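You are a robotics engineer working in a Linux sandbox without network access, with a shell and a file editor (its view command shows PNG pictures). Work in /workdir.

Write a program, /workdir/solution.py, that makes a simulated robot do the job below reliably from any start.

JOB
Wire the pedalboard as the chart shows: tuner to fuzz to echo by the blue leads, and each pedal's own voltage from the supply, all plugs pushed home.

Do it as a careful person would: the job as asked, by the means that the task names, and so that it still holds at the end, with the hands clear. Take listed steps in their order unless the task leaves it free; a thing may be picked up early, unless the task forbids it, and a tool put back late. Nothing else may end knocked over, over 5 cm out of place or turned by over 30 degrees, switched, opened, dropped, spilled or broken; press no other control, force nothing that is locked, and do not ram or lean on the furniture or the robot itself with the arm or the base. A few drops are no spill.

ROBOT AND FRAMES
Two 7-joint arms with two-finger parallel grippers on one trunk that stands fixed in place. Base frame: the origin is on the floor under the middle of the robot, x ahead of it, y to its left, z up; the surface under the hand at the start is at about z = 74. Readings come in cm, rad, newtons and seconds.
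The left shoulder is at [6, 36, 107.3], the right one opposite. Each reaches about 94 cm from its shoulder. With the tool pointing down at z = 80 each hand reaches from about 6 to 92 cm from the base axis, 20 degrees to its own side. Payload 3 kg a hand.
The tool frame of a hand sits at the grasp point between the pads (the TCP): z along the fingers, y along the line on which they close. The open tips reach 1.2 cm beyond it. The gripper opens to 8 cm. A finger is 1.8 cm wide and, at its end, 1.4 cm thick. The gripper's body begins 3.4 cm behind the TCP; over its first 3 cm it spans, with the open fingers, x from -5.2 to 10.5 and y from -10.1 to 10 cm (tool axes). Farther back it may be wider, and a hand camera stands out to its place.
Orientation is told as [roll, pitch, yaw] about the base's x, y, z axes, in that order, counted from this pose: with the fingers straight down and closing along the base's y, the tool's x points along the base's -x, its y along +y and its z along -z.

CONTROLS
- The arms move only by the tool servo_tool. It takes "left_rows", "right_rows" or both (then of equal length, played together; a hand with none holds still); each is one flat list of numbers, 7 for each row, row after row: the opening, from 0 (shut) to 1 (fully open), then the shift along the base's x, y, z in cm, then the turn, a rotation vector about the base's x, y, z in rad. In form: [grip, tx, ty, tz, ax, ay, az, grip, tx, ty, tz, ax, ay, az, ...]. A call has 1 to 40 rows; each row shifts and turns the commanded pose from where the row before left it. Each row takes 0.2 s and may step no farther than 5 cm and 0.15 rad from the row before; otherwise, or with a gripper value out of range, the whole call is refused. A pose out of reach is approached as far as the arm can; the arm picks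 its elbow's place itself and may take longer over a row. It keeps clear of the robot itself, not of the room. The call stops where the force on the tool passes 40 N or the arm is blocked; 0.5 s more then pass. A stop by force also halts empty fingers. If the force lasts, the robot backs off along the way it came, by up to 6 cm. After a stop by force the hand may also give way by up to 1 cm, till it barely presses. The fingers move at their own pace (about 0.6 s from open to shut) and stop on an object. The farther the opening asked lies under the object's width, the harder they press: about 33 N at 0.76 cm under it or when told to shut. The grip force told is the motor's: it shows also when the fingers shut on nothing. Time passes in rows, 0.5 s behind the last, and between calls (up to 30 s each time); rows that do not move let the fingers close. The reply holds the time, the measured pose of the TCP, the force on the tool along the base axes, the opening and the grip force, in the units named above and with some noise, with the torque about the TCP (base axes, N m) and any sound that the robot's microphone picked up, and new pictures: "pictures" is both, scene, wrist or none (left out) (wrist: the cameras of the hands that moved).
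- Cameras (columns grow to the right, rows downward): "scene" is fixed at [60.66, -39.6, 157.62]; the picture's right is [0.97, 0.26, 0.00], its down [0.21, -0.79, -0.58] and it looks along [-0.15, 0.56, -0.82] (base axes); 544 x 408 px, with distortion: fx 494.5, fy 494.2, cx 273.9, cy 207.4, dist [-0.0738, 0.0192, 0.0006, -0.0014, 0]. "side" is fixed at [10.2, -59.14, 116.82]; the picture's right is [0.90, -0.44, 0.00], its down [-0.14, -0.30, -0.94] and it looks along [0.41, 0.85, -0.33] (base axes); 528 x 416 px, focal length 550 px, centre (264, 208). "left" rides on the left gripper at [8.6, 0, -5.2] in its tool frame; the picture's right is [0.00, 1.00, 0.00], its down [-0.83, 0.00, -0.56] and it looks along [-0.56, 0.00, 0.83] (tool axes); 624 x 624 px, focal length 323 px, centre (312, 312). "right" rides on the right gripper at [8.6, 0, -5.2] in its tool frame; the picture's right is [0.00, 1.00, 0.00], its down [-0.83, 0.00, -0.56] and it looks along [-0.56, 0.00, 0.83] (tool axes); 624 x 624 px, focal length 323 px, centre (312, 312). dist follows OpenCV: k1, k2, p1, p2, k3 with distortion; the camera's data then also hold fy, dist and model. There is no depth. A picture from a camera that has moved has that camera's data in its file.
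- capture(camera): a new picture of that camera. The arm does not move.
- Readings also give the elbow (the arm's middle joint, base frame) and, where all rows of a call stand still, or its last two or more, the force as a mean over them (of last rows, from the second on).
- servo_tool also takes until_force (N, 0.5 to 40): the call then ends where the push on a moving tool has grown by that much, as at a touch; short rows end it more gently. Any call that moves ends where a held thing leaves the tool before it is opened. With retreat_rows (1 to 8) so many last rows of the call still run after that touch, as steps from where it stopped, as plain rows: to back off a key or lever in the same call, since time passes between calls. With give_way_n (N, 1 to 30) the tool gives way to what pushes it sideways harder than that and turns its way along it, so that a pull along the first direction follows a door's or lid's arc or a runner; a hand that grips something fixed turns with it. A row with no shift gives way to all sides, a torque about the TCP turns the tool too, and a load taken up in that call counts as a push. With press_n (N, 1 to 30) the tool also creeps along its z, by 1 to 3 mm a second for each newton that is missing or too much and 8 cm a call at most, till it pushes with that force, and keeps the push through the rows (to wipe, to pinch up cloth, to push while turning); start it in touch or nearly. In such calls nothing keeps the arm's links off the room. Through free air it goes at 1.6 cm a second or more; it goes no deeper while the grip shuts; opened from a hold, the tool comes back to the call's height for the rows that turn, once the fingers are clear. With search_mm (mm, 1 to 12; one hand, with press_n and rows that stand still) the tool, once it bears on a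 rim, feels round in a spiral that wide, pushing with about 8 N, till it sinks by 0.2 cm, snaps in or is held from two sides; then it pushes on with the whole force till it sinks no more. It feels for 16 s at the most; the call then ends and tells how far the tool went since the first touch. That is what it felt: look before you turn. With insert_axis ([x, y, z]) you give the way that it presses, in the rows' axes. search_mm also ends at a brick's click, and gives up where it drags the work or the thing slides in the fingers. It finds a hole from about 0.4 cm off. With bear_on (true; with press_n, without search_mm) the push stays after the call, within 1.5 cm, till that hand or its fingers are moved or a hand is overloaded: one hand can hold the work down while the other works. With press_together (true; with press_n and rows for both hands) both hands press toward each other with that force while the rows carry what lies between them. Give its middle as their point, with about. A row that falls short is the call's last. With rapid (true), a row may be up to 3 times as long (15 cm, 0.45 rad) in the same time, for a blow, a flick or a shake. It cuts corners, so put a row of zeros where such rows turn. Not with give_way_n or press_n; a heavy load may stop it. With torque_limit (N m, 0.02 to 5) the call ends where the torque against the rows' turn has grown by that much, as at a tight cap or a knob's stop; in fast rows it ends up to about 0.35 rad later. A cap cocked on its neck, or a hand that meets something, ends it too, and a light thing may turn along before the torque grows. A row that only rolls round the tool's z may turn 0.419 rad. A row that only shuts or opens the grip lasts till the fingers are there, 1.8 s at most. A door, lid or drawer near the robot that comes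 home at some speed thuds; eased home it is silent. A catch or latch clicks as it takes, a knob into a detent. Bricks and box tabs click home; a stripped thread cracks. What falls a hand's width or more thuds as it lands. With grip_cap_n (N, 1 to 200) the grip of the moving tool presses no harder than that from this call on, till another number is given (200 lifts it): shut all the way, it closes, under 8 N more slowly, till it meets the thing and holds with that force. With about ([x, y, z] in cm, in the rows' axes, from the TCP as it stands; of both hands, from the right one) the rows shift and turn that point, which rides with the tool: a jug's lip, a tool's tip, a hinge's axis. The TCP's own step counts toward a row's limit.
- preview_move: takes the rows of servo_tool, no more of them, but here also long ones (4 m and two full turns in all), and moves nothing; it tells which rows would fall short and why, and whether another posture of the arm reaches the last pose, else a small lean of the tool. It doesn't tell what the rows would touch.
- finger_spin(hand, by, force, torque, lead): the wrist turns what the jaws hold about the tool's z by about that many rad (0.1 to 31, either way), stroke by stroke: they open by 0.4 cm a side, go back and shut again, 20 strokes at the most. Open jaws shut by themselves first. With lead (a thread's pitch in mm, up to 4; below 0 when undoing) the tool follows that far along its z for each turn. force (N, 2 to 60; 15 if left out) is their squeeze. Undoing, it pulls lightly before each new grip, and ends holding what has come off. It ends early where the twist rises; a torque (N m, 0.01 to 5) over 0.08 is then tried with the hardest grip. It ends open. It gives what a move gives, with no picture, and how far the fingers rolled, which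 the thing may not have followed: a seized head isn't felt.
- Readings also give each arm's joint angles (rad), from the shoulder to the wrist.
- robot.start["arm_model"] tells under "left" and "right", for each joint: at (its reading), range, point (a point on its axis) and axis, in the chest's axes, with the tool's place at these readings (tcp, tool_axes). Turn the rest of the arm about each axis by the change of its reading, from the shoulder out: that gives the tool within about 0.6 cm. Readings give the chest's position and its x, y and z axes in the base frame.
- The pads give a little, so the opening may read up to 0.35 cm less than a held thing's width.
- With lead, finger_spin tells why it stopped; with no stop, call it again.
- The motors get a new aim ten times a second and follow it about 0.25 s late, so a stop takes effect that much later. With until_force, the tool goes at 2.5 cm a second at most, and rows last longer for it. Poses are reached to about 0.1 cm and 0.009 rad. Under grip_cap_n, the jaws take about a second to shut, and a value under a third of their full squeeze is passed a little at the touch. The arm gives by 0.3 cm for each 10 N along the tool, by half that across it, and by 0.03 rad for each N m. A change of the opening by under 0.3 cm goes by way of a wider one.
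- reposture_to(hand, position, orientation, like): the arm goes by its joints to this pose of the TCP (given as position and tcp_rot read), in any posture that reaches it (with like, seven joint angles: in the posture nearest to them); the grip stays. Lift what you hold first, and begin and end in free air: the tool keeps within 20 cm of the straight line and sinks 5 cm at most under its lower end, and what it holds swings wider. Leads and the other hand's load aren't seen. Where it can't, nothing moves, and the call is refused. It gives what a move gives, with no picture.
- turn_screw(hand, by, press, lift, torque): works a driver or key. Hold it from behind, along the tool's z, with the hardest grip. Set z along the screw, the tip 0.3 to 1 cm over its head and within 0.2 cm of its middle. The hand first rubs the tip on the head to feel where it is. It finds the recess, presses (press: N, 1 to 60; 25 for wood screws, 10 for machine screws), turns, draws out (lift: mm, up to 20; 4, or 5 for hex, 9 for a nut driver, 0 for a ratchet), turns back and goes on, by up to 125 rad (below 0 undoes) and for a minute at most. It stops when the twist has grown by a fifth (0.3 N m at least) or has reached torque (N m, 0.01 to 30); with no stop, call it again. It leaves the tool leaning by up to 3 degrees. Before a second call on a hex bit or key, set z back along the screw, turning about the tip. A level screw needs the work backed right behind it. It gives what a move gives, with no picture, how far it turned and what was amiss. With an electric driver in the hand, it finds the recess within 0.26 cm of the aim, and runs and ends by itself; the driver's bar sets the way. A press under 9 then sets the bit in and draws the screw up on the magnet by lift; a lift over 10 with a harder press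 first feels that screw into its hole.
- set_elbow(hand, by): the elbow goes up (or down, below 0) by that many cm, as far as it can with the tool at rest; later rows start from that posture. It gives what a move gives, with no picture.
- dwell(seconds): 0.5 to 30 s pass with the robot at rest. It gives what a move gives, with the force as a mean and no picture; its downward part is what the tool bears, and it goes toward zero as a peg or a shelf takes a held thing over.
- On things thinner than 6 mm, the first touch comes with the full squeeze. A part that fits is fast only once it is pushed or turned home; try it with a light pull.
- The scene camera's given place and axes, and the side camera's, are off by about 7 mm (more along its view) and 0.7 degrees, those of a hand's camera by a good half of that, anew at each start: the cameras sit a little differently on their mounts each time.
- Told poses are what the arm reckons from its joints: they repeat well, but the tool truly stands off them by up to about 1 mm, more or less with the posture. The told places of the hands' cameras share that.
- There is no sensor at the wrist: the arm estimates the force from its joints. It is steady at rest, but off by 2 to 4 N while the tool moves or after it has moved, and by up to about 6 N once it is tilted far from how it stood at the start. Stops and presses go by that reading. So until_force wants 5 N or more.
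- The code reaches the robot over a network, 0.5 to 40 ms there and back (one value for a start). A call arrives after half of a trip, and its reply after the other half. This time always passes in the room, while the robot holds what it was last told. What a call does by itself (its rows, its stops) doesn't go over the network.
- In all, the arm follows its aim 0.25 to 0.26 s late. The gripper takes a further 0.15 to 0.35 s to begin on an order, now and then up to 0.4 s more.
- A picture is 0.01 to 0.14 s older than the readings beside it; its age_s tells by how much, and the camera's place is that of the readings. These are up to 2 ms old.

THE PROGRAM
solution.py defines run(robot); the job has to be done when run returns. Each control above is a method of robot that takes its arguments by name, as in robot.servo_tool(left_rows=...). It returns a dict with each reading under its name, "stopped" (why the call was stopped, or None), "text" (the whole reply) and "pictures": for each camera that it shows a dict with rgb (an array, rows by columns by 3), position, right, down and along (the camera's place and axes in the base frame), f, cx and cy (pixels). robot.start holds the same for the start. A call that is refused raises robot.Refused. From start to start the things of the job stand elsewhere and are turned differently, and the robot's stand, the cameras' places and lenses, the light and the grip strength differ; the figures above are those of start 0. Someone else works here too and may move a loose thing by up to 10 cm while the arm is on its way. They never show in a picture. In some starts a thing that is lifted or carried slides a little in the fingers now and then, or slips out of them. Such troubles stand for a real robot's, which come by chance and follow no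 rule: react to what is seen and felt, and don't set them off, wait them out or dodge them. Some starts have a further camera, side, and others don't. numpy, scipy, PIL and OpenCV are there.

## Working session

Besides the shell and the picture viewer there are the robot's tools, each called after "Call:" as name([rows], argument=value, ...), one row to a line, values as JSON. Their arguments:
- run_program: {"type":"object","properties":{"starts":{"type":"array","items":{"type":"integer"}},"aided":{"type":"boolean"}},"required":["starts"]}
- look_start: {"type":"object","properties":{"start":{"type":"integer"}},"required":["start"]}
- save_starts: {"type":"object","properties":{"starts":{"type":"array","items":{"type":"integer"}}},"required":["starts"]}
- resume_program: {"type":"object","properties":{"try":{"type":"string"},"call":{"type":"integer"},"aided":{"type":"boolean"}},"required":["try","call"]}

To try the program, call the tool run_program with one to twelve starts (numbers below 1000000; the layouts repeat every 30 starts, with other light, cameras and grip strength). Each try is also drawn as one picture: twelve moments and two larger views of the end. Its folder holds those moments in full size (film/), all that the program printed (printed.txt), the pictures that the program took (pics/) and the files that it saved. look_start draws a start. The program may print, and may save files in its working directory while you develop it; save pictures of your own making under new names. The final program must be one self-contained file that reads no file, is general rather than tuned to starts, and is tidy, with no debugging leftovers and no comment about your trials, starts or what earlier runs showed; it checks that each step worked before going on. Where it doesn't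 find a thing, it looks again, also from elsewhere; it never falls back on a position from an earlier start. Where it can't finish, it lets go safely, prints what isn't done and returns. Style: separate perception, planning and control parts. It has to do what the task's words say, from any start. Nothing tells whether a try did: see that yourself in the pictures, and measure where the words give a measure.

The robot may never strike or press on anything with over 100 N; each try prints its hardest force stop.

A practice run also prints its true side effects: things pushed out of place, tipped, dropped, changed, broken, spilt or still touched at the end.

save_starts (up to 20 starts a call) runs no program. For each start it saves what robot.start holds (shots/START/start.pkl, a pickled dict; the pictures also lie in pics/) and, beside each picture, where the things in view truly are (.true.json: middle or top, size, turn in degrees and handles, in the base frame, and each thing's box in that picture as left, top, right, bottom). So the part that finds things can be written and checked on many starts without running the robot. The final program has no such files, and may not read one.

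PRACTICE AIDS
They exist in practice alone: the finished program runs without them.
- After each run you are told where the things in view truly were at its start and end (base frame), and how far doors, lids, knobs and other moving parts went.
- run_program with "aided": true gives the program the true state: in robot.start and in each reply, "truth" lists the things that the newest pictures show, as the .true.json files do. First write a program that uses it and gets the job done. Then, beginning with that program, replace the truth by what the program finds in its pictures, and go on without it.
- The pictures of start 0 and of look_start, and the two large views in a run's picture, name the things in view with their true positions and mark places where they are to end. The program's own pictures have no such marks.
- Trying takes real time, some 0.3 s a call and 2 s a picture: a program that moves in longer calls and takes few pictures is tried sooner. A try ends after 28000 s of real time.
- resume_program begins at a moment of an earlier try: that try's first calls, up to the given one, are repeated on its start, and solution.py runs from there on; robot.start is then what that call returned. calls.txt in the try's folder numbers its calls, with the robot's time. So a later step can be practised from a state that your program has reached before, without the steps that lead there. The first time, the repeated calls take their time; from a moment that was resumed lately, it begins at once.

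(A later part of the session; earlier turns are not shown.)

Call:
run_program(starts=[1,3,5], aided=true)

```text
start 1: the program ran to its end; ended at 560 s after 252 calls; force stops 0; side effects: none; picture: runs/020_start1/film.png
truly, at the start (base frame, cm): blue patch lead middle [49.8, 21.6, 74.3]; patch plug middle [48.3, 33.0, 74.7], turned -3.0 degrees; patch plug middle [52.5, 32.8, 74.7], turned -3.0 degrees; blue patch lead middle [66.4, 14.3, 74.4]; patch plug middle [66.4, 2.8, 74.7], turned 170.0 degrees; patch plug middle [62.3, 3.5, 74.7], turned 168.0 degrees; black power lead middle [64.3, 16.1, 74.4]; power plug middle [61.1, 26.3, 74.5], turned 6.0 degrees; power plug middle [65.8, 26.4, 74.6], turned 6.0 degrees; black power lead middle [57.0, 1.2, 74.3]; power plug middle [64.1, -6.4, 74.5], turned -148.0 degrees; power plug middle [60.6, -8.6, 74.5], turned -148.0 degrees; door lever middle [33.9, 55.1, 102.1], turned to -0.0 degrees (shut 0.0, open 40.0); small valve middle [63.4, -18.4, 78.2], turned -30.0 degrees; rectifier valve middle [69.2, -18.4, 79.4], turned -65.0 degrees; fuse middle [57.5, -18.4, 76.0], turned -90.0 degrees
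truly, at the end (base frame, cm): blue patch lead middle [59.2, 30.1, 76.0]; patch plug middle [70.4, 32.4, 77.8], turned -91.0 degrees; patch plug middle [70.3, 27.2, 77.8], turned -90.0 degrees; blue patch lead middle [59.5, 12.3, 76.0]; patch plug middle [70.2, 20.0, 77.8], turned -90.0 degrees; patch plug middle [70.1, 4.8, 77.8], turned -91.0 degrees; black power lead middle [60.0, 16.9, 75.8]; power plug middle [69.6, 23.6, 77.8], turned -90.0 degrees; power plug middle [69.5, 10.4, 77.8], turned -91.0 degrees; black power lead middle [59.8, 8.2, 76.1]; power plug middle [69.6, 14.4, 77.8], turned -90.0 degrees; power plug middle [69.4, 1.2, 77.8], turned -90.0 degrees; door lever middle [33.9, 55.1, 102.1], turned to -0.0 degrees (shut 0.0, open 40.0); pilot bulb middle [57.5, -23.6, 76.5], turned -90.0 degrees; small valve middle [63.4, -23.6, 78.2], turned -70.0 degrees; fuse middle [57.5, -18.4, 76.0], turned -90.0 degrees
truly, parts that move: door lever turns from 0 (shut) to 40 (open) degrees: -0 at the start, -0 to -0 on the way, -0 at the end
18 black cord to LAY left
54 blue>LAY left
93 blue>tuner out left
135 blue>fuzz in left
164 blue cord to LAY left
178 Trouble: the fingers shut to 0.00 cm, not to 0.55 cm
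186 black cord to LAY left
235 blue>echo in left
293 blue>fuzz out left
330 black>fuzz 9 V left
384 black>supply 9 V left
414 black>supply 18 V left
465 Laying the lead in supply 18 V again left
511 black>echo 18 V left
551   seats [-0.04 -0.02  0.07 -0.01  0.14  0.14  0.09  0.17]
560 The pedalboard is wired.
real 1363 cpu 58 {'reposture_to': 39, 'servo_tool': 1195, 'capture': 68} 8

start 3: the program ran to its end; ended at 482 s after 220 calls; force stops 0; side effects: none; picture: runs/020_start3/film.png
truly, at the start (base frame, cm): blue patch lead middle [49.5, 21.2, 74.3]; patch plug middle [48.7, 32.8, 74.7], turned -7.0 degrees; patch plug middle [52.9, 32.3, 74.7], turned -7.0 degrees; blue patch lead middle [56.0, 6.8, 74.8]; patch plug middle [62.7, -2.7, 74.7], turned 42.0 degrees; patch plug middle [59.8, -2.8, 74.8], turned 11.0 degrees; black power lead middle [61.1, 16.2, 74.4]; power plug middle [57.5, 25.5, 74.6], turned 8.0 degrees; power plug middle [61.3, 27.0, 74.5], turned 8.0 degrees; black power lead middle [57.1, 8.0, 74.4]; power plug middle [54.6, -2.0, 74.5], turned 158.0 degrees; power plug middle [50.9, -0.6, 74.5], turned 156.0 degrees; door lever middle [33.9, 60.1, 102.1], turned to -0.0 degrees (shut 0.0, open 40.0); fuse middle [57.5, -13.4, 76.0], turned -90.0 degrees; pilot bulb middle [57.5, -18.6, 76.5], turned -90.0 degrees; small valve middle [63.4, -13.4, 78.2], turned -30.0 degrees
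truly, at the end (base frame, cm): blue patch lead middle [59.2, 16.1, 76.1]; patch plug middle [69.5, 24.0, 77.8], turned -87.0 degrees; patch plug middle [70.2, 8.8, 77.8], turned -88.0 degrees; blue patch lead middle [57.8, 33.4, 76.7]; patch plug middle [69.2, 31.2, 77.8], turned 93.0 degrees; patch plug middle [68.9, 36.4, 77.8], turned 93.0 degrees; black power lead middle [59.4, 20.7, 75.8]; power plug middle [68.7, 27.6, 77.8], turned -87.0 degrees; power plug middle [69.3, 14.4, 77.8], turned -88.0 degrees; black power lead middle [59.7, 11.4, 76.2]; power plug middle [69.1, 18.4, 77.9], turned -86.0 degrees; power plug middle [69.7, 5.2, 77.9], turned -88.0 degrees; door lever middle [33.9, 60.1, 102.1], turned to -0.0 degrees (shut 0.0, open 40.0); pilot bulb middle [57.5, -18.6, 76.5], turned -90.0 degrees; small valve middle [63.4, -18.6, 78.2], turned -70.0 degrees; fuse middle [57.5, -13.4, 76.0], turned -90.0 degrees
truly, parts that move: door lever turns from 0 (shut) to 40 (open) degrees: -0 at the start, -0 to -0 on the way, -0 at the end
20 blue cord to LAY left
58 black>LAY left
96 black>fuzz 9 V left
139 black>supply 9 V left
165 blue>fuzz out left
222 blue>echo in left
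255 blue>fuzz in left
305 blue>tuner out left
340 black>supply 18 V left
388 Laying the lead in supply 18 V again left
434 black>echo 18 V left
472   seats [-0.41 -0.34 -0.34 -0.34 -0.25 -0.15 -0.16 -0.24]
482 The pedalboard is wired.
real 1221 cpu 49 {'reposture_to': 20, 'servo_tool': 1084, 'capture': 66} 8

start 5: the program ran to its end; ended at 789 s after 323 calls; force stops 0; side effects: none; picture: runs/020_start5/film.png
truly, at the start (base frame, cm): blue patch lead middle [55.4, 23.1, 74.6]; patch plug middle [54.5, 34.5, 74.7], turned -5.0 degrees; patch plug middle [57.4, 34.3, 74.7], turned -2.0 degrees; blue patch lead middle [65.2, 15.4, 74.3]; patch plug middle [66.6, 4.0, 74.7], turned 176.0 degrees; patch plug middle [62.4, 4.3, 74.7], turned 176.0 degrees; black power lead middle [65.2, 30.1, 74.3]; power plug middle [62.4, 40.2, 74.5], turned 4.0 degrees; power plug middle [66.6, 40.5, 74.5], turned 4.0 degrees; black power lead middle [57.5, 19.4, 74.3]; power plug middle [58.8, 9.0, 74.5], turned 173.0 degrees; power plug middle [53.1, 9.5, 74.5], turned 170.0 degrees; door lever middle [38.9, 60.1, 102.1], turned to -0.0 degrees (shut 0.0, open 40.0); fuse middle [62.5, -13.4, 76.0], turned -90.0 degrees; pilot bulb middle [62.5, -18.6, 76.5], turned -90.0 degrees; door middle [10.0, 60.1, 99.9], turned to 0.0 degrees (shut 0.0, open 100.0)
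truly, at the end (base frame, cm): blue patch lead middle [60.4, 30.6, 76.0]; patch plug middle [71.6, 32.4, 77.8], turned -94.0 degrees; patch plug middle [71.3, 27.2, 77.8], turned -94.0 degrees; blue patch lead middle [59.7, 13.3, 76.1]; patch plug middle [70.8, 20.0, 77.8], turned -93.0 degrees; patch plug middle [69.8, 4.9, 77.8], turned -94.0 degrees; black power lead middle [57.1, 4.6, 75.7]; power plug middle [64.5, 9.3, 75.0], turned -91.0 degrees; power plug middle [68.9, 1.3, 77.8], turned -94.0 degrees; black power lead middle [60.3, 17.8, 75.8]; power plug middle [70.4, 23.7, 77.8], turned -93.0 degrees; power plug middle [69.5, 10.5, 77.8], turned -94.0 degrees; pedalboard middle [77.3, 16.4, 77.9], turned -94.0 degrees; wiring chart middle [96.2, 16.8, 87.7], turned -94.0 degrees; small valve middle [68.4, -13.4, 78.2], turned -30.0 degrees; fuse middle [62.5, -13.4, 76.0], turned -90.0 degrees
truly, parts that move: door lever turns from 0 (shut) to 40 (open) degrees: -0 at the start, -0 to -0 on the way, -0 at the end; door turns from 0 (shut) to 100 (open) degrees: 0 at the start, 0 to 0 on the way, 0 at the end
23 black>LAY left
61 blue cord to LAY left
96 blue>tuner out left
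137 blue>fuzz in left
164 blue cord to LAY left
222 blue>LAY left
274 black>fuzz 9 V left
329 black>supply 9 V left
359 blue>fuzz out left
411 blue>echo in left
444 black>supply 18 V left
493 Laying the lead in supply 18 V again left
540 Laying the lead in supply 18 V again left
585 black>supply 18 V left
638 Laying the lead in supply 18 V again left
683 black>supply 18 V left
686 Trouble: the plug is not where it was seen
692 black>echo 18 V left
743 Laying the lead in echo 18 V again left
789 Laying the lead in echo 18 V again left
real 2086 cpu 59 {'reposture_to': 24, 'servo_tool': 1926, 'capture': 75} 7
```

```bash
cd /workdir; ls; wc -l src/*.py
```

```text
ba.py
ba2.py
build.py
coarse.py
data.py
dev.py
dev_survey.py
devkit.py
ev.py
explore_lib.py
firsts.py
kin_test.py
lib.py
pics
plot_layouts.py
rect.py
rect2.py
rp.py
runs
shots
show.py
solution.py
src
start0
t1.py
t10.py
t11.py
t12.py
t13.py
t2.py
t3.py
t4.py
t5.py
t6.py
t7.py
t8.py
t9.py
tmp
tools.py
tr.py
v.py
x_common.py
x_data.py
x_pow.py
  132 src/a_facts.py
  163 src/b_board.py
  316 src/c_table.py
  117 src/d_outline.py
   87 src/e_kinematics.py
  204 src/f_grasp.py
  122 src/f_moves.py
  236 src/f_outlook.py
   89 src/g_arm.py
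  489 src/h_job.py
 1955 total
```

```bash
cd /workdir; cat src/a_facts.py src/f_grasp.py
```

```text
"""Wire the pedalboard: two blue patch leads and two black power leads.

Lengths are in cm and angles in rad, in the robot's base frame unless said otherwise.
"""
from collections import Counter, namedtuple
from dataclasses import dataclass, replace
from functools import cache, cached_property
from itertools import product

import cv2
import numpy as np
from scipy.optimize import least_squares
from scipy.spatial import cKDTree
from scipy.spatial.transform import Rotation

# ======================================================================================
# What is known beforehand: the chart and the sizes of the things and of the hand
# ======================================================================================

TABLE = 74.0
UP, STILL = np.array([0.0, 0.0, 1.0]), np.zeros(3)


@dataclass(frozen=True)
class Kind:
    """A type of lead. Places along the plug count from its middle toward its tip."""
    name: str
    boot: float           # where the cord enters the boot
    body: tuple           # rear and front end of the body
    tip: float
    radius: float         # of the body
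    shaft_radius: float
    cord_radius: float
    hold: float           # where the fingers take the body
    seated: float         # how far its middle stays outside the socket
    push: float           # the force that surely sends it home
    rests: float          # once the other plug is in, it lies so far from the board,
    drift: float          # so far beyond where the lead was let down,
    splay: float          # and turned so much for each cm between the two


PATCH = Kind("blue", -3.75, (-2.8, 0.7), 3.7, 0.7, 0.32, 0.275, -1.25, 0.55, 19.0, 11.0, 6.5, 0.07)
POWER = Kind("black", -2.28, (-1.27, 1.3), 2.2, 0.525, 0.275, 0.19, -0.45, 1.2, 15.0, 7.0, 1.3, 0.035)
CORD_LENGTH = 33.0


@dataclass(frozen=True)
class Socket:
    name: str
    kind: Kind
    side: float           # to the left of the board's middle


SOCKETS = {socket.name: socket for socket in (
    Socket("tuner in", PATCH, 19.2), Socket("tuner out", PATCH, 15.6),
    Socket("fuzz in", PATCH, 10.4), Socket("fuzz 9 V", POWER, 6.8), Socket("fuzz out", PATCH, 3.2),
    Socket("supply 18 V", POWER, -2.4), Socket("supply 9 V", POWER, -6.4),
    Socket("echo in", PATCH, -12.0), Socket("echo 18 V", POWER, -15.6), Socket("echo out", PATCH, -19.2))}

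# Each wire of the chart: its left and its right socket.
CHART = [(SOCKETS[left], SOCKETS[right]) for left, right in (
    ("fuzz out", "echo in"), ("fuzz 9 V", "supply 9 V"),
    ("supply 18 V", "echo 18 V"), ("tuner out", "fuzz in"))]

SOCKET_HEIGHT = TABLE + 3.95
PEDAL_BOTTOM, PEDAL_TOP, KNOB_TOP = TABLE + 2.5, TABLE + 6.5, TABLE + 8.2
PEDAL_HALF_WIDTH, PEDAL_DEPTH = 5.4, 10.7
FUZZ_SIDE, ECHO_SIDE = 6.8, -15.6
BOARD_HALF_WIDTH, BOARD_DEPTH = 22.2, 13.0

FINGER_REACH = 1.27       # beyond the TCP
FINGER_WIDTH, FINGER_THICKNESS = 1.8, 1.43
FULL_OPENING = 8.0


def heading(angle):
    return np.array([np.cos(angle), np.sin(angle), 0.0])


def wrap(angle):
    return (angle + np.pi) % (2 * np.pi) - np.pi


@dataclass(frozen=True, eq=False)
class Pose:
    """A pose of the TCP: fingers down, facing `yaw`, their tips leaning forward by `tilt`."""
    position: np.ndarray
    yaw: float
    tilt: float = 0.0

    @cached_property
    def axes(self):
        return Rotation.from_euler("yz", [-self.tilt, self.yaw]).as_matrix() * [-1, 1, -1]

    def shifted(self, shift):
        return replace(self, position=self.position + shift)

    def at_height(self, z):
        return self.shifted((z - self.position[2]) * UP)

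    def toward(self, other, share):
        return Pose(self.position + share * (other.position - self.position),
                    self.yaw + share * (other.yaw - self.yaw),
                    self.tilt + share * (other.tilt - self.tilt))


@dataclass(frozen=True, eq=False)
class Board:
    """The pedalboard: the middle of its row of sockets, and the way that plugs go in."""
    origin: np.ndarray
    yaw: float

    def point(self, side, out, z):
        """The place `side` to the left of the middle and `out` in front of the sockets."""
        side, out, z = (part[..., None] for part in np.broadcast_arrays(side, out, z))
        return (self.origin * [1, 1, 0] + side * heading(self.yaw + np.pi / 2)
                - out * heading(self.yaw) + z * UP)

    def local(self, points):
        """The side and out of these places."""
        offset = points - self.origin
        return offset @ heading(self.yaw + np.pi / 2), -offset @ heading(self.yaw)

    def mouth(self, socket):
        return self.point(socket.side, 0.0, self.origin[2])

    def moved(self, change):
        return Board(self.origin + change[:3], self.yaw + change[3])


class Trouble(Exception):
    """A step did not work; the message tells which."""
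# ======================================================================================
# Planning: room for the hand, and grasps
# ======================================================================================

FAIR_GRASP = 3.2               # the highest cost of a grasp that is worth trying
TALL_TOP = TABLE + 11.0
WALL_ROOM = 6.5                # the hand may reach so far past the table's left edge
LOOP_LENGTH = 17.5             # the cord of a finished wire reaches so far out
CORD_MARGIN = 0.8              # the fingers keep so far from where a plugged cord should run
SLANTS = np.radians([0, -10, 10, -20, 20, -30, 30, -40, 40, -50, 50])


def box_points(xs, ys, z):
    return np.array(list(product(xs, ys, [z])))


HAND_UNDERSIDE = np.concatenate([
    box_points([-2.1, 0.0, 2.1], np.linspace(-10.1, 10.1, 15), -3.45),
    box_points([-5.2, -3.7], [-1.6, 1.6], -4.5),
    box_points([4.0, 6.5, 8.5, 10.5], [-2.6, 0.0, 2.6], -3.3)])


def finger_points(inner, outer, count=7):
    """Places on the ends of both fingers, in the tool's axes, between these distances from the TCP."""
    across = np.linspace(inner, outer, count)
    return box_points(np.linspace(-0.5, 0.5, count) * FINGER_WIDTH, np.r_[-across, across], FINGER_REACH)


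def outside_loop(wire, side, out):
    """How far these places lie outside the loop that a wire's cord makes; below zero inside it."""
    left, right = wire
    half = np.interp(out, [6.0, 15.0, LOOP_LENGTH], [(left.side - right.side) / 2, 3.0, 1.0])
    beside = abs(side - (left.side + right.side) / 2) - half
    return np.where(out > LOOP_LENGTH, np.hypot(np.maximum(beside, 0), out - LOOP_LENGTH),
                    np.maximum(beside, out - LOOP_LENGTH))


def cord_cost(room):
    """The cost of coming so near a plugged cord. A finger on it levers its plug out; one under it drags the board."""
    return np.where(room < CORD_MARGIN, np.inf, np.interp(room, [CORD_MARGIN, 2.0], [1.2, 0.0]))


def plug_cost(gap):
    """The cost of coming so near another loose plug."""
    return np.interp(gap, [-0.3, 0.1, 0.4], [4.0, 0.7, 0.0])


@dataclass(frozen=True, eq=False)
class Scene:
    """What is known of the table at one moment."""
    board: Board
    room: Room
    ground: Ground
    plugs: list
    filled: frozenset

    @property
    def wires(self):
        """The finished wires."""
        return frozenset(wire for wire in CHART if self.filled.issuperset(wire))

    def plugs_of(self, kind):
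        return [plug for plug in self.plugs if plug.kind is kind]

    def clearance(self, pose, opening):
        """How far the hand stays from the board, the plugs in it, the wall and other things."""
        fingers = finger_points(opening / 2, opening / 2 + FINGER_THICKNESS, 3)
        points = pose.position + np.r_[HAND_UNDERSIDE, fingers] @ pose.axes.T
        side, out = self.board.local(points)
        boxes = [(0.0, 21.3, 0.2, PEDAL_TOP), (0.0, 21.0, -2.2, KNOB_TOP), (0.0, BOARD_HALF_WIDTH, 0.7, PEDAL_BOTTOM)]
        boxes += [(socket.side, socket.kind.radius, socket.kind.seated - socket.kind.boot,
                   SOCKET_HEIGHT + socket.kind.radius - 0.3) for socket in self.filled]
        gaps = [np.maximum.reduce([abs(side - middle) - half, out - front, -BOARD_DEPTH - out, points[:, 2] - top])
                for middle, half, front, top in boxes]
        gaps += [np.maximum(self.room.to_tall(points) - 0.3, points[:, 2] - TALL_TOP),
                 self.room.left + WALL_ROOM - points[:, 1]]
        return np.min(gaps)

    def cord_room(self, points):
        """How far all of these places stay from where the plugged cords should run."""
        side, out = self.board.local(points)
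        legs = [np.hypot(side - socket.side, np.maximum(out - 11.0, 0)) for socket in self.filled.difference(*self.wires)]
        return np.min([abs(outside_loop(wire, side, out)) for wire in self.wires] + legs, initial=np.inf)

    def clutter(self, points):
        """How surely something lies on the table at these places."""
        return self.ground.grid.at(self.ground.solid, points)

    def raised_cords(self, points, own):
        """The cost of the cords that are seen to slope over these places, from plugged plugs to the table."""
        side, out = self.board.local(points)
        near = np.any([abs(side - socket.side) < 1.5 + 0.3 * out for socket in self.filled], 0) & (out < 15.0)
        if not near.any():
            return 0.0
        rise = np.interp(out, [5.0, 15.0], [3.3, 0.0]) * [[0.75], [1.1]]
        seen = self.ground.view.cast(points * [1, 1, 0] + (Ground.LEVEL + rise)[..., None] * UP, Ground.LEVEL)
        cords = self.clutter(seen) * (own.gap(seen) > 0.2 if own else 1)
        return (near * cords.max(0) * np.interp(out, [9.0, 14.0], [16.0, 4.0])).mean()


@dataclass(frozen=True, eq=False)
class Grasp:
    pose: Pose
    opening: float
    width: float          # of what the fingers shut on
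    cost: float
    retreat: float = 0.0  # how far the hand draws back before it lifts

    def widened(self, left, right):
        return replace(self, pose=self.pose.shifted((left - right) / 2 * self.pose.axes[:, 1]),
                       opening=self.opening + left + right, cost=self.cost + 1.2 * (0.65 - min(left, right)))

    def footprint(self, count=7):
        """Places under the open fingers, and places between them."""
        inner = self.opening / 2
        return [self.pose.position + finger_points(*span, count) @ self.pose.axes.T
                for span in ((inner, inner + FINGER_THICKNESS), (0.0, inner))]


def stances(scene, place, direction, radius, slants=SLANTS):
    """How the hand fits over a round thing that runs along `direction`, with the fingers just touching it.

    Fingers at a slant turn the thing as they shut.
    """
    for slant in slants:
        opening = FINGER_WIDTH * np.tan(abs(slant)) + 2 * radius / np.cos(slant)
        for tilt in (0.0, 0.14, 0.26):
            height = TABLE + 0.08 + FINGER_REACH * np.cos(tilt) + FINGER_WIDTH / 2 * np.sin(tilt)
            pose = Pose(place, wrap(direction + slant), tilt).at_height(height)
            pose = pose.shifted(-(height - TABLE - radius) * np.tan(tilt) * heading(pose.yaw))
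            clearance = scene.clearance(pose, opening + 1.3)
            if clearance >= 0.35 and abs(pose.yaw) < 2.9:
                yield Grasp(pose, opening, 2 * radius, 1.3 * slant ** 2 + 2.5 * tilt + 0.6 * max(1.2 - clearance, 0))
                break


def best_first(grasps):
    return sorted((grasp for grasp in grasps if grasp.cost < np.inf), key=lambda grasp: grasp.cost)


def grasps_at(scene, place, direction, radius, own=None, slants=SLANTS):
    """Ways to take a round thing, each weighed by what else is seen under and between the fingers."""
    neighbours = [plug for plug in scene.plugs if not (own and own.overlaps(plug))
                  and plug.gap(place) < 6.0 and plug.quality > LIKELY_PLUG + 0.05]

    def weighed(grasp):
        under, between = grasp.footprint()
        between = between[abs((between - place) @ heading(direction + np.pi / 2)) > radius + 0.25]
        both = np.r_[under, between]
        return replace(grasp, cost=grasp.cost + np.interp(radius, [0.3, 0.5, 0.7], [12.0, 7.0, 3.2])
                       * scene.clutter(under).mean() + 4.5 * scene.clutter(between).mean()
                       + cord_cost(scene.cord_room(both)) + scene.raised_cords(both, own)
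                       + plug_cost(min([plug.gap(both).min() for plug in neighbours], default=1.0)))

    spares = (0.65, 0.65), (0.3, 0.3), (0.1, 0.65), (0.65, 0.1)
    return [grasp for stance in stances(scene, place, direction, radius, slants)
            for grasp in best_first(weighed(stance.widened(*spare)) for spare in spares)[:1]]


def with_retreat(scene, plug, grasp):
    """The grasp with the retreat that draws the plug's tip out from under the board or a plugged cord."""
    ahead, kind = heading(grasp.pose.yaw), plug.kind
    front = grasp.pose.position + np.linspace(0.0, kind.tip - kind.hold, 8)[:, None] * ahead
    for retreat in np.arange(0.0, 4.1, 1.0):
        moved = replace(grasp, pose=grasp.pose.shifted(-retreat * ahead), opening=grasp.width)
        if scene.cord_room(moved.footprint(3)[0]) < CORD_MARGIN or scene.clearance(moved.pose, grasp.width) < 0.3:
            break
        side, out = scene.board.local(front[-1] - retreat * ahead)
        if scene.cord_room(front - retreat * ahead) > 1.2 and (out > 1.2 or abs(side) > BOARD_HALF_WIDTH + 0.5):
            return replace(grasp, retreat=retreat, cost=grasp.cost + 0.25 * retreat)
    return replace(grasp, cost=np.inf)


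def plug_grasps(scene, plug):
    """Ways to take a plug by its body with its tip ahead, the best first."""
    kind = plug.kind
    return best_first(with_retreat(scene, plug, replace(grasp, cost=grasp.cost + 0.5 * abs(shift) + max(shift, 0)))
                      for shift in ((0.0, -0.6, 0.35) if kind is PATCH else (0.0, -0.3))
                      for grasp in grasps_at(scene, plug.point(kind.hold + shift), plug.yaw, kind.radius, plug))


def cord_places(scene, lead, anywhere=False):
    """Where a lead's cord is seen on the table, near its bend or anywhere: (place, direction, cost)."""
    for k in range(3, len(lead.cord) - 3, 2):
        place, step = np.r_[lead.cord[k], TABLE], lead.cord[k + 1] - lead.cord[k - 1]
        off_middle = CORD_STEP * abs(k - len(lead.cord) / 2)
        if ((anywhere or off_middle < 6.0 and len(lead.plugs) == 2) and scene.room.to_edge(place) > 0.5
                and scene.ground.grid.at(scene.ground.cord(lead.kind), place) > 0.6):
            for turn in (0.0, np.pi):
                yield place, np.arctan2(step[1], step[0]) + turn, 0.1 * off_middle


def cord_grasps(scene, lead, anywhere):
    """Ways to take a lead by its cord, the best first."""
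    return best_first(replace(grasp, cost=grasp.cost + cost) for place, direction, cost in cord_places(scene, lead, anywhere)
                      for grasp in grasps_at(scene, place, direction, lead.kind.cord_radius,
                                             slants=SLANTS if anywhere else SLANTS[[0, 3, 4]]))


def socket_grasp(plug, tilt):
    """The way to take a plug that sticks in a socket."""
    kind = plug.kind
    pose = Pose(plug.point(kind.hold) + (FINGER_REACH - kind.radius) * UP, plug.yaw, tilt)
    return Grasp(pose, 2 * kind.radius + 0.9, 2 * kind.radius, 3.0 * tilt)
```

```bash
cd /workdir; cat src/f_moves.py src/f_outlook.py
```

```text
# ======================================================================================
# Planning: the moves
# ======================================================================================

FREE_HEIGHT = TABLE + 13.0     # of the TCP: the hand passes over everything on the table
CARRY_HEIGHT = TABLE + 9.0
SHED_HEIGHT = TABLE + 22.0     # of the TCP: the loop of a finished wire cannot stay on a finger
HANG_HEIGHT = TABLE + 39.0     # of the TCP: a lead hangs clear of the table
LAID_OUT = 9.0                 # the plugs of a lead that is laid down lie so far from the board
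BEND_RADIUS, LEG_LENGTH = 2.6, 12.4


def ready_pose(board, socket, tilt):
    """In front of a socket, where the hand's camera sees both it and the held plug."""
    return Pose(board.point(socket.side, 12.5, TABLE + 6.3), board.yaw, tilt)


def watch_pose(board, socket):
    """Above a socket, where the hand's camera sees the plug in it."""
    return Pose(board.point(socket.side, 3.5, FREE_HEIGHT), board.yaw, 0.25)


def way_in(board, socket, hold):
    """The hand's poses: above the place before the socket, lined up before it, and home."""
    home = hold.pose_for(seated_plug(board, socket))
    lined_up = home.shifted(-(socket.kind.tip - socket.kind.seated + 0.9) * heading(board.yaw))
    return lined_up.shifted(2.0 * UP), lined_up, home


def finger_room(board, pose):
    """How far the fingers stay from the pedals' face."""
    return board.local(pose.position)[1] - FINGER_WIDTH / 2 - FINGER_REACH * np.sin(pose.tilt)


def laid_lead(board, kind, side):
    """A lead as it will lie when it has been laid down: a U with its plugs toward the board."""
    start = LAID_OUT - kind.boot
    leg, arc = np.arange(start, start + LEG_LENGTH, CORD_STEP), np.linspace(0, np.pi, 14)
    cord = board.point(side + BEND_RADIUS * np.r_[1 + 0 * leg, np.cos(arc), -1 + 0 * leg],
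                       np.r_[leg, start + LEG_LENGTH + BEND_RADIUS * np.sin(arc), leg[::-1]], 0.0)
    plugs = (Plug(kind, board.point(side + way * BEND_RADIUS, LAID_OUT, TABLE), board.yaw) for way in (1, -1))
    return Lead(tuple(plugs), cord[:, :2])


@dataclass(frozen=True, eq=False)
class Landing:
    """Lift a lead till it hangs, turn it to face the board and let it down. A leaning hand reaches farther.

    The hand ends at `side` and `out`, turned by `turn` from facing the board. The cord keeps its bend,
    so the lower plug of a lead that hangs by a plug comes to lie on that side of the held one.
    """
    side: float
    out: float = LAID_OUT + 1.0
    turn: float = 0.0
    lean: float = 0.0
    aside: float = 0.0    # how far the hand goes to the left before it lays the lead down

    @classmethod
    def by_cord(cls, board, lead, pose, side):
        """The landing that lays a lead down at `side`, when the hand holds its cord at `pose`."""
        apex, offset = lead.apex, pose.position - lead.apex.position
        out = LAID_OUT - lead.kind.boot + LEG_LENGTH + BEND_RADIUS - offset @ heading(apex.yaw)
        return cls(side + np.clip(offset @ heading(apex.yaw + np.pi / 2), -BEND_RADIUS, BEND_RADIUS),
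                   max(out, cls.out), wrap(pose.yaw - apex.yaw))

    def route(self, board, start):
        """The poses on the way up, and those on the way down."""
        behind, touch_out, length = (np.interp(self.out, [10.0, 25.0], ends)
                                     for ends in ([8.0, -5.0], [13.0, 9.0], [33.0, 21.0]))
        height = min(TABLE + length + 12.0, HANG_HEIGHT) + 3.0 * self.lean

        def hanging(side, out, yaw):
            place = board.point(side, out, height) + (behind - 5.0 * self.lean) * heading(yaw - self.turn)
            return Pose(place, yaw, max(start.tilt, self.lean))

        raised, end = start.at_height(CARRY_HEIGHT), self.end(board, start.tilt)
        lifted = hanging(np.clip(board.local(start.position)[0], -8.0, 8.0), 14.5, start.yaw)
        over = hanging(self.side, touch_out, end.yaw)
        return ((raised, raised.toward(lifted, 0.75).at_height(TABLE + 22.0), lifted),
                (over, over.at_height(TABLE + length), end))

    def end(self, board, tilt):
        return Pose(board.point(self.side, self.out - 2.0 * (self.out > 18.0), TABLE + 7.0), board.yaw + self.turn, tilt)

    def laid(self, board, tilt):
        """Where to let go of the lead."""
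        return Pose(board.point(self.side + self.aside, self.out, TABLE + FINGER_REACH + 0.3 + tilt),
                    board.yaw + self.turn, tilt)


@dataclass(frozen=True, eq=False)
class Carry:
    """Take `plug` to `socket`, with its lead let down at `landing` first.

    Without a socket, lay the lead down there; without a plug, it is held by its cord.
    """
    plug: Plug
    socket: Socket
    landing: Landing = None

    def route(self, board, start):
        """The poses on the way up, and those on the way down."""
        if self.landing:
            return self.landing.route(board, start)
        return (start.at_height(FREE_HEIGHT),), (ready_pose(board, self.socket, start.tilt).at_height(FREE_HEIGHT),)

    def poses(self, board, pose):
        """Every pose on the way, from above the grasp at `pose` on."""
        up, down = self.route(board, pose)
        if self.socket is None:
            return pose.at_height(FREE_HEIGHT), pose, *up, *down, self.landing.laid(board, pose.tilt)
        home = way_in(board, self.socket, Hold.of(self.plug, pose))[-1]
        return pose.at_height(FREE_HEIGHT), pose, *up, *down, ready_pose(board, self.socket, pose.tilt), home


@dataclass(frozen=True, eq=False)
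class Slide:
    """Push a plug into its socket or draw it out."""
    shift: np.ndarray

    def poses(self, _, pose):
        return pose.at_height(FREE_HEIGHT), pose, pose.shifted(self.shift)
# ======================================================================================
# Planning: the order of the work
# ======================================================================================

LAY_COST, TRAP_COST, COVERED_COST, RETRY_COST, STUCK_COST = 1.8, 1.6, 6.0, 5.0, 12.0
SCATTER = np.array([[0.0, 0.0], [1.8, 0.0], [-1.8, 0.0], [0.0, 4.0]])      # of a plug that is let down: side and out


def first_socket(wire, bend):
    """The socket to fill first, so that the other plug comes to lie toward its own."""
    return wire[1] if bend > 0 else wire[0]


def wire_over(lead, scene, filled):
    """The uppermost of the finished wires that lie nearest a lead's plugs; `filled` tells the order."""
    side, out = scene.board.local(np.array([plug.middle for plug in lead.plugs]))
    left, right = min(scene.wires, key=lambda wire: outside_loop(wire, side, out).min())
    crossing = [wire for wire in scene.wires if wire[0].side > right.side and wire[1].side < left.side]
    return max(crossing, key=lambda wire: filled.index(wire[0]))


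class Memory:
    """What has been tried, so that it is not tried the same way again."""

    def __init__(self):
        self.mishaps = []         # the poses of grasps that came to nothing
        self.landings = []        # (socket, side) of landings after which the other plug could not be taken
        self.undone = Counter()   # the wires that had to be taken out again
        self.shuffles = 0         # moves since the last finished wire that only shifted a lead

    def price(self, grasp):
        return grasp.cost + sum(0.7 + 1.3 * (abs(pose.yaw - grasp.pose.yaw) < 0.25) for pose in self.mishaps
                                if np.linalg.norm(pose.position - grasp.pose.position) < 1.5)

    def failed_landings(self, socket):
        return [side for first, side in self.landings if first is socket]


class Handle:
    """A part by which to take a lead: the ways the hand fits over it, and how they fare as the table changes.

    Each cost is an array with a row for each place where the part may lie, and a column for each way.
    """

    def __init__(self, board, grasps, scatter, plug=None):
        self.board, self.plug, self.width = board, plug, grasps[0].width if grasps else 0.0
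        grasps = [grasp.widened(0.3, 0.3) for grasp in grasps]
        self.cost = np.array([grasp.cost - 0.4 for grasp in grasps]) + 0 * scatter[:, :1]
        shifts = board.point(*scatter.T, 0.0) - board.point(0.0, 0.0, 0.0)
        self.fingers = np.reshape([grasp.footprint(3)[0] for grasp in grasps], (-1, 18, 3)) + shifts[:, None, None]
        self.front = plug.point([plug.kind.hold, plug.kind.tip]) + shifts[:, None] if plug else None
        self.by_wire, self.by_lead = cache(self.by_wire), cache(self.by_lead)

    def by_wire(self, wire):
        outside = outside_loop(wire, *self.board.local(self.fingers))
        cost = cord_cost(np.maximum(outside.min(-1), -outside.max(-1)) - 0.2) + 1.0 * (outside.max(-1) < 0)
        if self.plug:
            outside = outside_loop(wire, *self.board.local(self.front))
            cost = cost + 2.0 * (np.maximum(outside.min(-1), -outside.max(-1)) < 1.2)[:, None]
        return cost

    def by_lead(self, lead, own):
        plugs = sum(plug_cost(plug.gap(self.fingers).min(-1)) for plug in lead.plugs if plug is not self.plug)
        cords = np.interp(lead.gap(self.fingers).min(-1), [0.1, 0.5], [1.0, 0.0])
        return plugs + (not own) * cords * np.interp(self.width, [0.6, 1.05, 1.4], [3.0, 1.6, 0.8])

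    def best(self, wired, lead, others, most):
        """The cost to expect, when these wires are in and these other leads lie about."""
        cost = (self.cost + sum(map(self.by_wire, wired)) + sum(self.by_lead(other, False) for other in others)
                + (self.by_lead(lead, True) if lead else 0.0))
        best = cost.min(-1, initial=np.inf)
        return np.where(best < FAIR_GRASP, best, np.minimum(4 * best - 3 * FAIR_GRASP, most)).mean()


class Outlook:
    """Weighs the next moves by how hard they leave the rest of the job.

    A plug cannot be taken beside the raised cords of finished wires, and a lead should not be lifted
    from under a wire or another lead. So it may pay to lay a lead aside first.
    """

    def __init__(self, scene, leads, memory):
        self.scene, self.board, self.wired = scene, scene.board, scene.wires
        self.leads, self.memory = frozenset(leads), memory
        for name in ("free", "handle", "cord_handle", "take_cost", "resting", "landings", "trap_cost", "touches",
                     "cover_cost", "remainder"):
            setattr(self, name, cache(getattr(self, name)))
        sides = [side for side in np.arange(40.0, -40.0, -0.5) if self.free(side - 4.5, side + 4.5)]
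        self.slots = {laid_lead(self.board, kind, side): side for kind in (PATCH, POWER)
                      for side in {*sides[::7], *sides[-1:]}}

    def free(self, right, left):
        """Whether the table has room for a lead to come down between these sides."""
        places = self.board.point(np.linspace(right, left, 6), [[5.0], [9.0], [13.0], [17.0]], TABLE)
        return (self.scene.room.left - places[1:, :, 1]).min() > 1.5 and self.scene.room.to_tall(places).min() > 1.0

    # ---- How hard a lead is to take, to lift and to let down ----

    def handle(self, plug, doubt):
        grasps = stances(self.scene, plug.point(plug.kind.hold - 0.3), plug.yaw, plug.kind.radius)
        return Handle(self.board, list(grasps), doubt * SCATTER[:4 if doubt else 1], plug)

    def cord_handle(self, lead):
        grasps = [replace(grasp, cost=grasp.cost + cost) for place, direction, cost in cord_places(self.scene, lead)
                  for grasp in stances(self.scene, place, direction, lead.kind.cord_radius, SLANTS[[0, 3, 4]])]
        return Handle(self.board, grasps, SCATTER[:1])

    def take_cost(self, lead, plug, wired, others):
        """The cost of taking a lead by this plug, or by its cord."""
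        handle = self.handle(plug, 0.6 * (lead not in self.leads)) if plug else self.cord_handle(lead)
        return handle.best(wired, lead, others, STUCK_COST + 4.0 * len(wired))

    def trap_cost(self, lead, wire):
        outside = outside_loop(wire, *self.board.local(np.insert(lead.spine, 2, 0.0, axis=1)))
        return np.interp(outside.min(), [-1.5, 1.0], [TRAP_COST, 0.0])

    def touches(self, lead, other):
        return other.gap(lead.spine).min() < (0.0 if {lead, other} <= self.leads else 1.0)

    def cover_cost(self, lead, other):
        if not self.touches(lead, other):
            return 0.0
        if not {lead, other} <= self.leads:
            return 1.0 if other in self.leads else COVERED_COST
        return COVERED_COST * (0.3 if lead.kind is other.kind else lies_under(self.scene.ground, lead, other))

    def lift_cost(self, lead, wired, others):
        return (sum(self.trap_cost(lead, wire) for wire in wired) + sum(self.cover_cost(lead, other) for other in others)
                + 5.0 * max(0.8 - lead.plugs[0].quality, 0))

    def resting(self, socket, offset):
        """The other plug of a lead in this socket, where it should come to lie."""
        kind = socket.kind
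        return self.handle(Plug(kind, self.board.point(socket.side + offset, kind.rests, TABLE),
                                self.board.yaw + kind.splay * offset), 1.0)

    def landings(self, wire, bend, wired, others):
        """Where to let down the lead for this wire: (cost, side), the best first."""
        socket, options = first_socket(wire, bend), []
        for offset in np.arange(7.5, 18.1, 1.5):
            rest = socket.side + bend * offset
            side = rest - bend * socket.kind.drift
            if self.free(*sorted([side, side + bend * 8.0])):
                cost = (self.resting(socket, bend * offset).best(wired, None, others, RETRY_COST)
                        + 0.12 * abs(offset - 13.0) + 0.4 * len(set(CHART[:CHART.index(wire)]) - wired)
                        + sum(0.6 + 1.2 * (abs(side - old) < 2.5) for old in self.memory.failed_landings(socket))
                        + 2.0 * self.memory.undone[wire] * len(others))
                options.append((cost, side))
        return sorted(options)

    def remainder(self, wired, leads, lays):
        """The cost of the best way to wire these leads, laying at most so many of them aside."""
        totals = [3 * STUCK_COST * len(leads)]
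        for lead in leads:
            others = leads - {lead}
            wires = [wire for wire in CHART if wire not in wired and wire[0].kind is lead.kind]
            lift = self.lift_cost(lead, wired, others)
            takes = {plug: self.take_cost(lead, plug, wired, others) for plug in lead.plugs}
            for wire in wires:
                direct = [take + cost for plug, take in takes.items() if lead.bend(plug)
                          for cost, _ in self.landings(wire, lead.bend(plug), wired, others)[:1]]
                if lead in self.leads:
                    take = min(self.take_cost(lead, None, wired, others), *takes.values())
                    direct.append(take + LAY_COST + RETRY_COST)
                totals.append(lift + min(direct, default=2 * STUCK_COST) + self.remainder(wired | {wire}, others, lays))
            if wires and lays and lead in self.leads:
                totals += [lift + take + LAY_COST + self.remainder(wired, others | {laid}, lays - 1)
                           for laid in self.slots if laid.kind is lead.kind
                           and not any(self.touches(laid, other) for other in others)
                           and not any(self.trap_cost(laid, wire) for wire in wired)]
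        return min(totals) if leads else 0.0

    # ---- The next moves, each as (cost, grasp, move) ----

    def carries(self, plug, grasps, cost, socket, landing):
        end = landing.end(self.board, 0.0) if socket else landing.laid(self.board, 0.0)
        if self.scene.clearance(end, 3.0) > 0.8:
            for lean in (0.0, 0.5):
                carry = Carry(plug, socket, replace(landing, lean=lean))
                yield from ((cost + 0.6 * lean, grasp, carry) for grasp in grasps)

    def beginnings(self, plug, grasps, bend, others, cost):
        """Ways to begin a wire with this plug."""
        for wire in CHART:
            if bend and wire not in self.wired and wire[0].kind is plug.kind:
                later = self.remainder(self.wired | {wire}, others, 2)
                for landing_cost, side in self.landings(wire, bend, self.wired, others)[:4]:
                    yield from self.carries(plug, grasps, cost + landing_cost + later,
                                            first_socket(wire, bend), Landing(side))

    def places(self, kind, others):
        """Where to lay down a lead of this kind: (cost, side)."""
        reluctance = 0.5 * max(self.memory.shuffles - 1, 0) ** 2
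        return [(LAY_COST + reluctance + self.remainder(self.wired, others | {laid}, 1), side)
                for laid, side in self.slots.items() if laid.kind is kind]

    def plug_lays(self, plug, grasps, bend, others, cost):
        """Ways to lay a lead down anew by this plug."""
        for later, side in self.places(plug.kind, others):
            side -= 1.5 * bend
            if self.free(side - (2.5 if bend > 0 else 8.0), side + (2.5 if bend < 0 else 8.0)):
                yield from self.carries(plug, grasps, cost + later + 0.3, None, Landing(side, aside=-1.5 * bend))

    def cord_lays(self, lead, grasps, others, cost):
        """Ways to lay a lead down anew by its cord."""
        for (later, side), grasp in product(self.places(lead.kind, others), grasps):
            landing = Landing.by_cord(self.board, lead, grasp.pose, side)
            if abs(landing.turn) < 2.4 and (landing.out > 20.0 or self.free(side - 9.0, side + 9.0)):
                yield from self.carries(None, [grasp], cost + later, None, landing)

    def fair(self, grasps, desperate):
        return [grasp for grasp in grasps if self.memory.price(grasp) < FAIR_GRASP + 1.5 * desperate][:16]

    def moves(self, lead, desperate):
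        """All ways to go on with this lead."""
        others = self.leads - {lead}
        cost = self.lift_cost(lead, self.wired, others)
        for plug in lead.plugs:
            if grasps := self.fair(plug_grasps(self.scene, plug), desperate):
                yield from self.beginnings(plug, grasps, lead.bend(plug), others, cost)
                yield from self.plug_lays(plug, grasps, lead.bend(plug), others, cost)
        if grasps := self.fair(cord_grasps(self.scene, lead, desperate), desperate):
            yield from self.cord_lays(lead, grasps, others, cost)

    def hemmed_in(self, lead):
        """Whether another loose lead is in the way of this one."""
        return any(other.gap(lead.spine).min() < 2.0 for other in self.leads - {lead})

    def withdrawals(self, wire, socket, again):
        """Ways to go on by drawing out the only plug of this wire, which is in `socket`; it may go in `again`."""
        plug, bend = seated_plug(self.board, socket), 1 if socket is wire[1] else -1
        grasps = [socket_grasp(plug, tilt) for tilt in (0.0, 0.2)]
        yield from self.plug_lays(plug, grasps, 0, self.leads, 0.0)
        if again:
            yield from (option for option in self.beginnings(plug, grasps, bend, self.leads, 0.0)
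                        if option[2].socket is socket)
```

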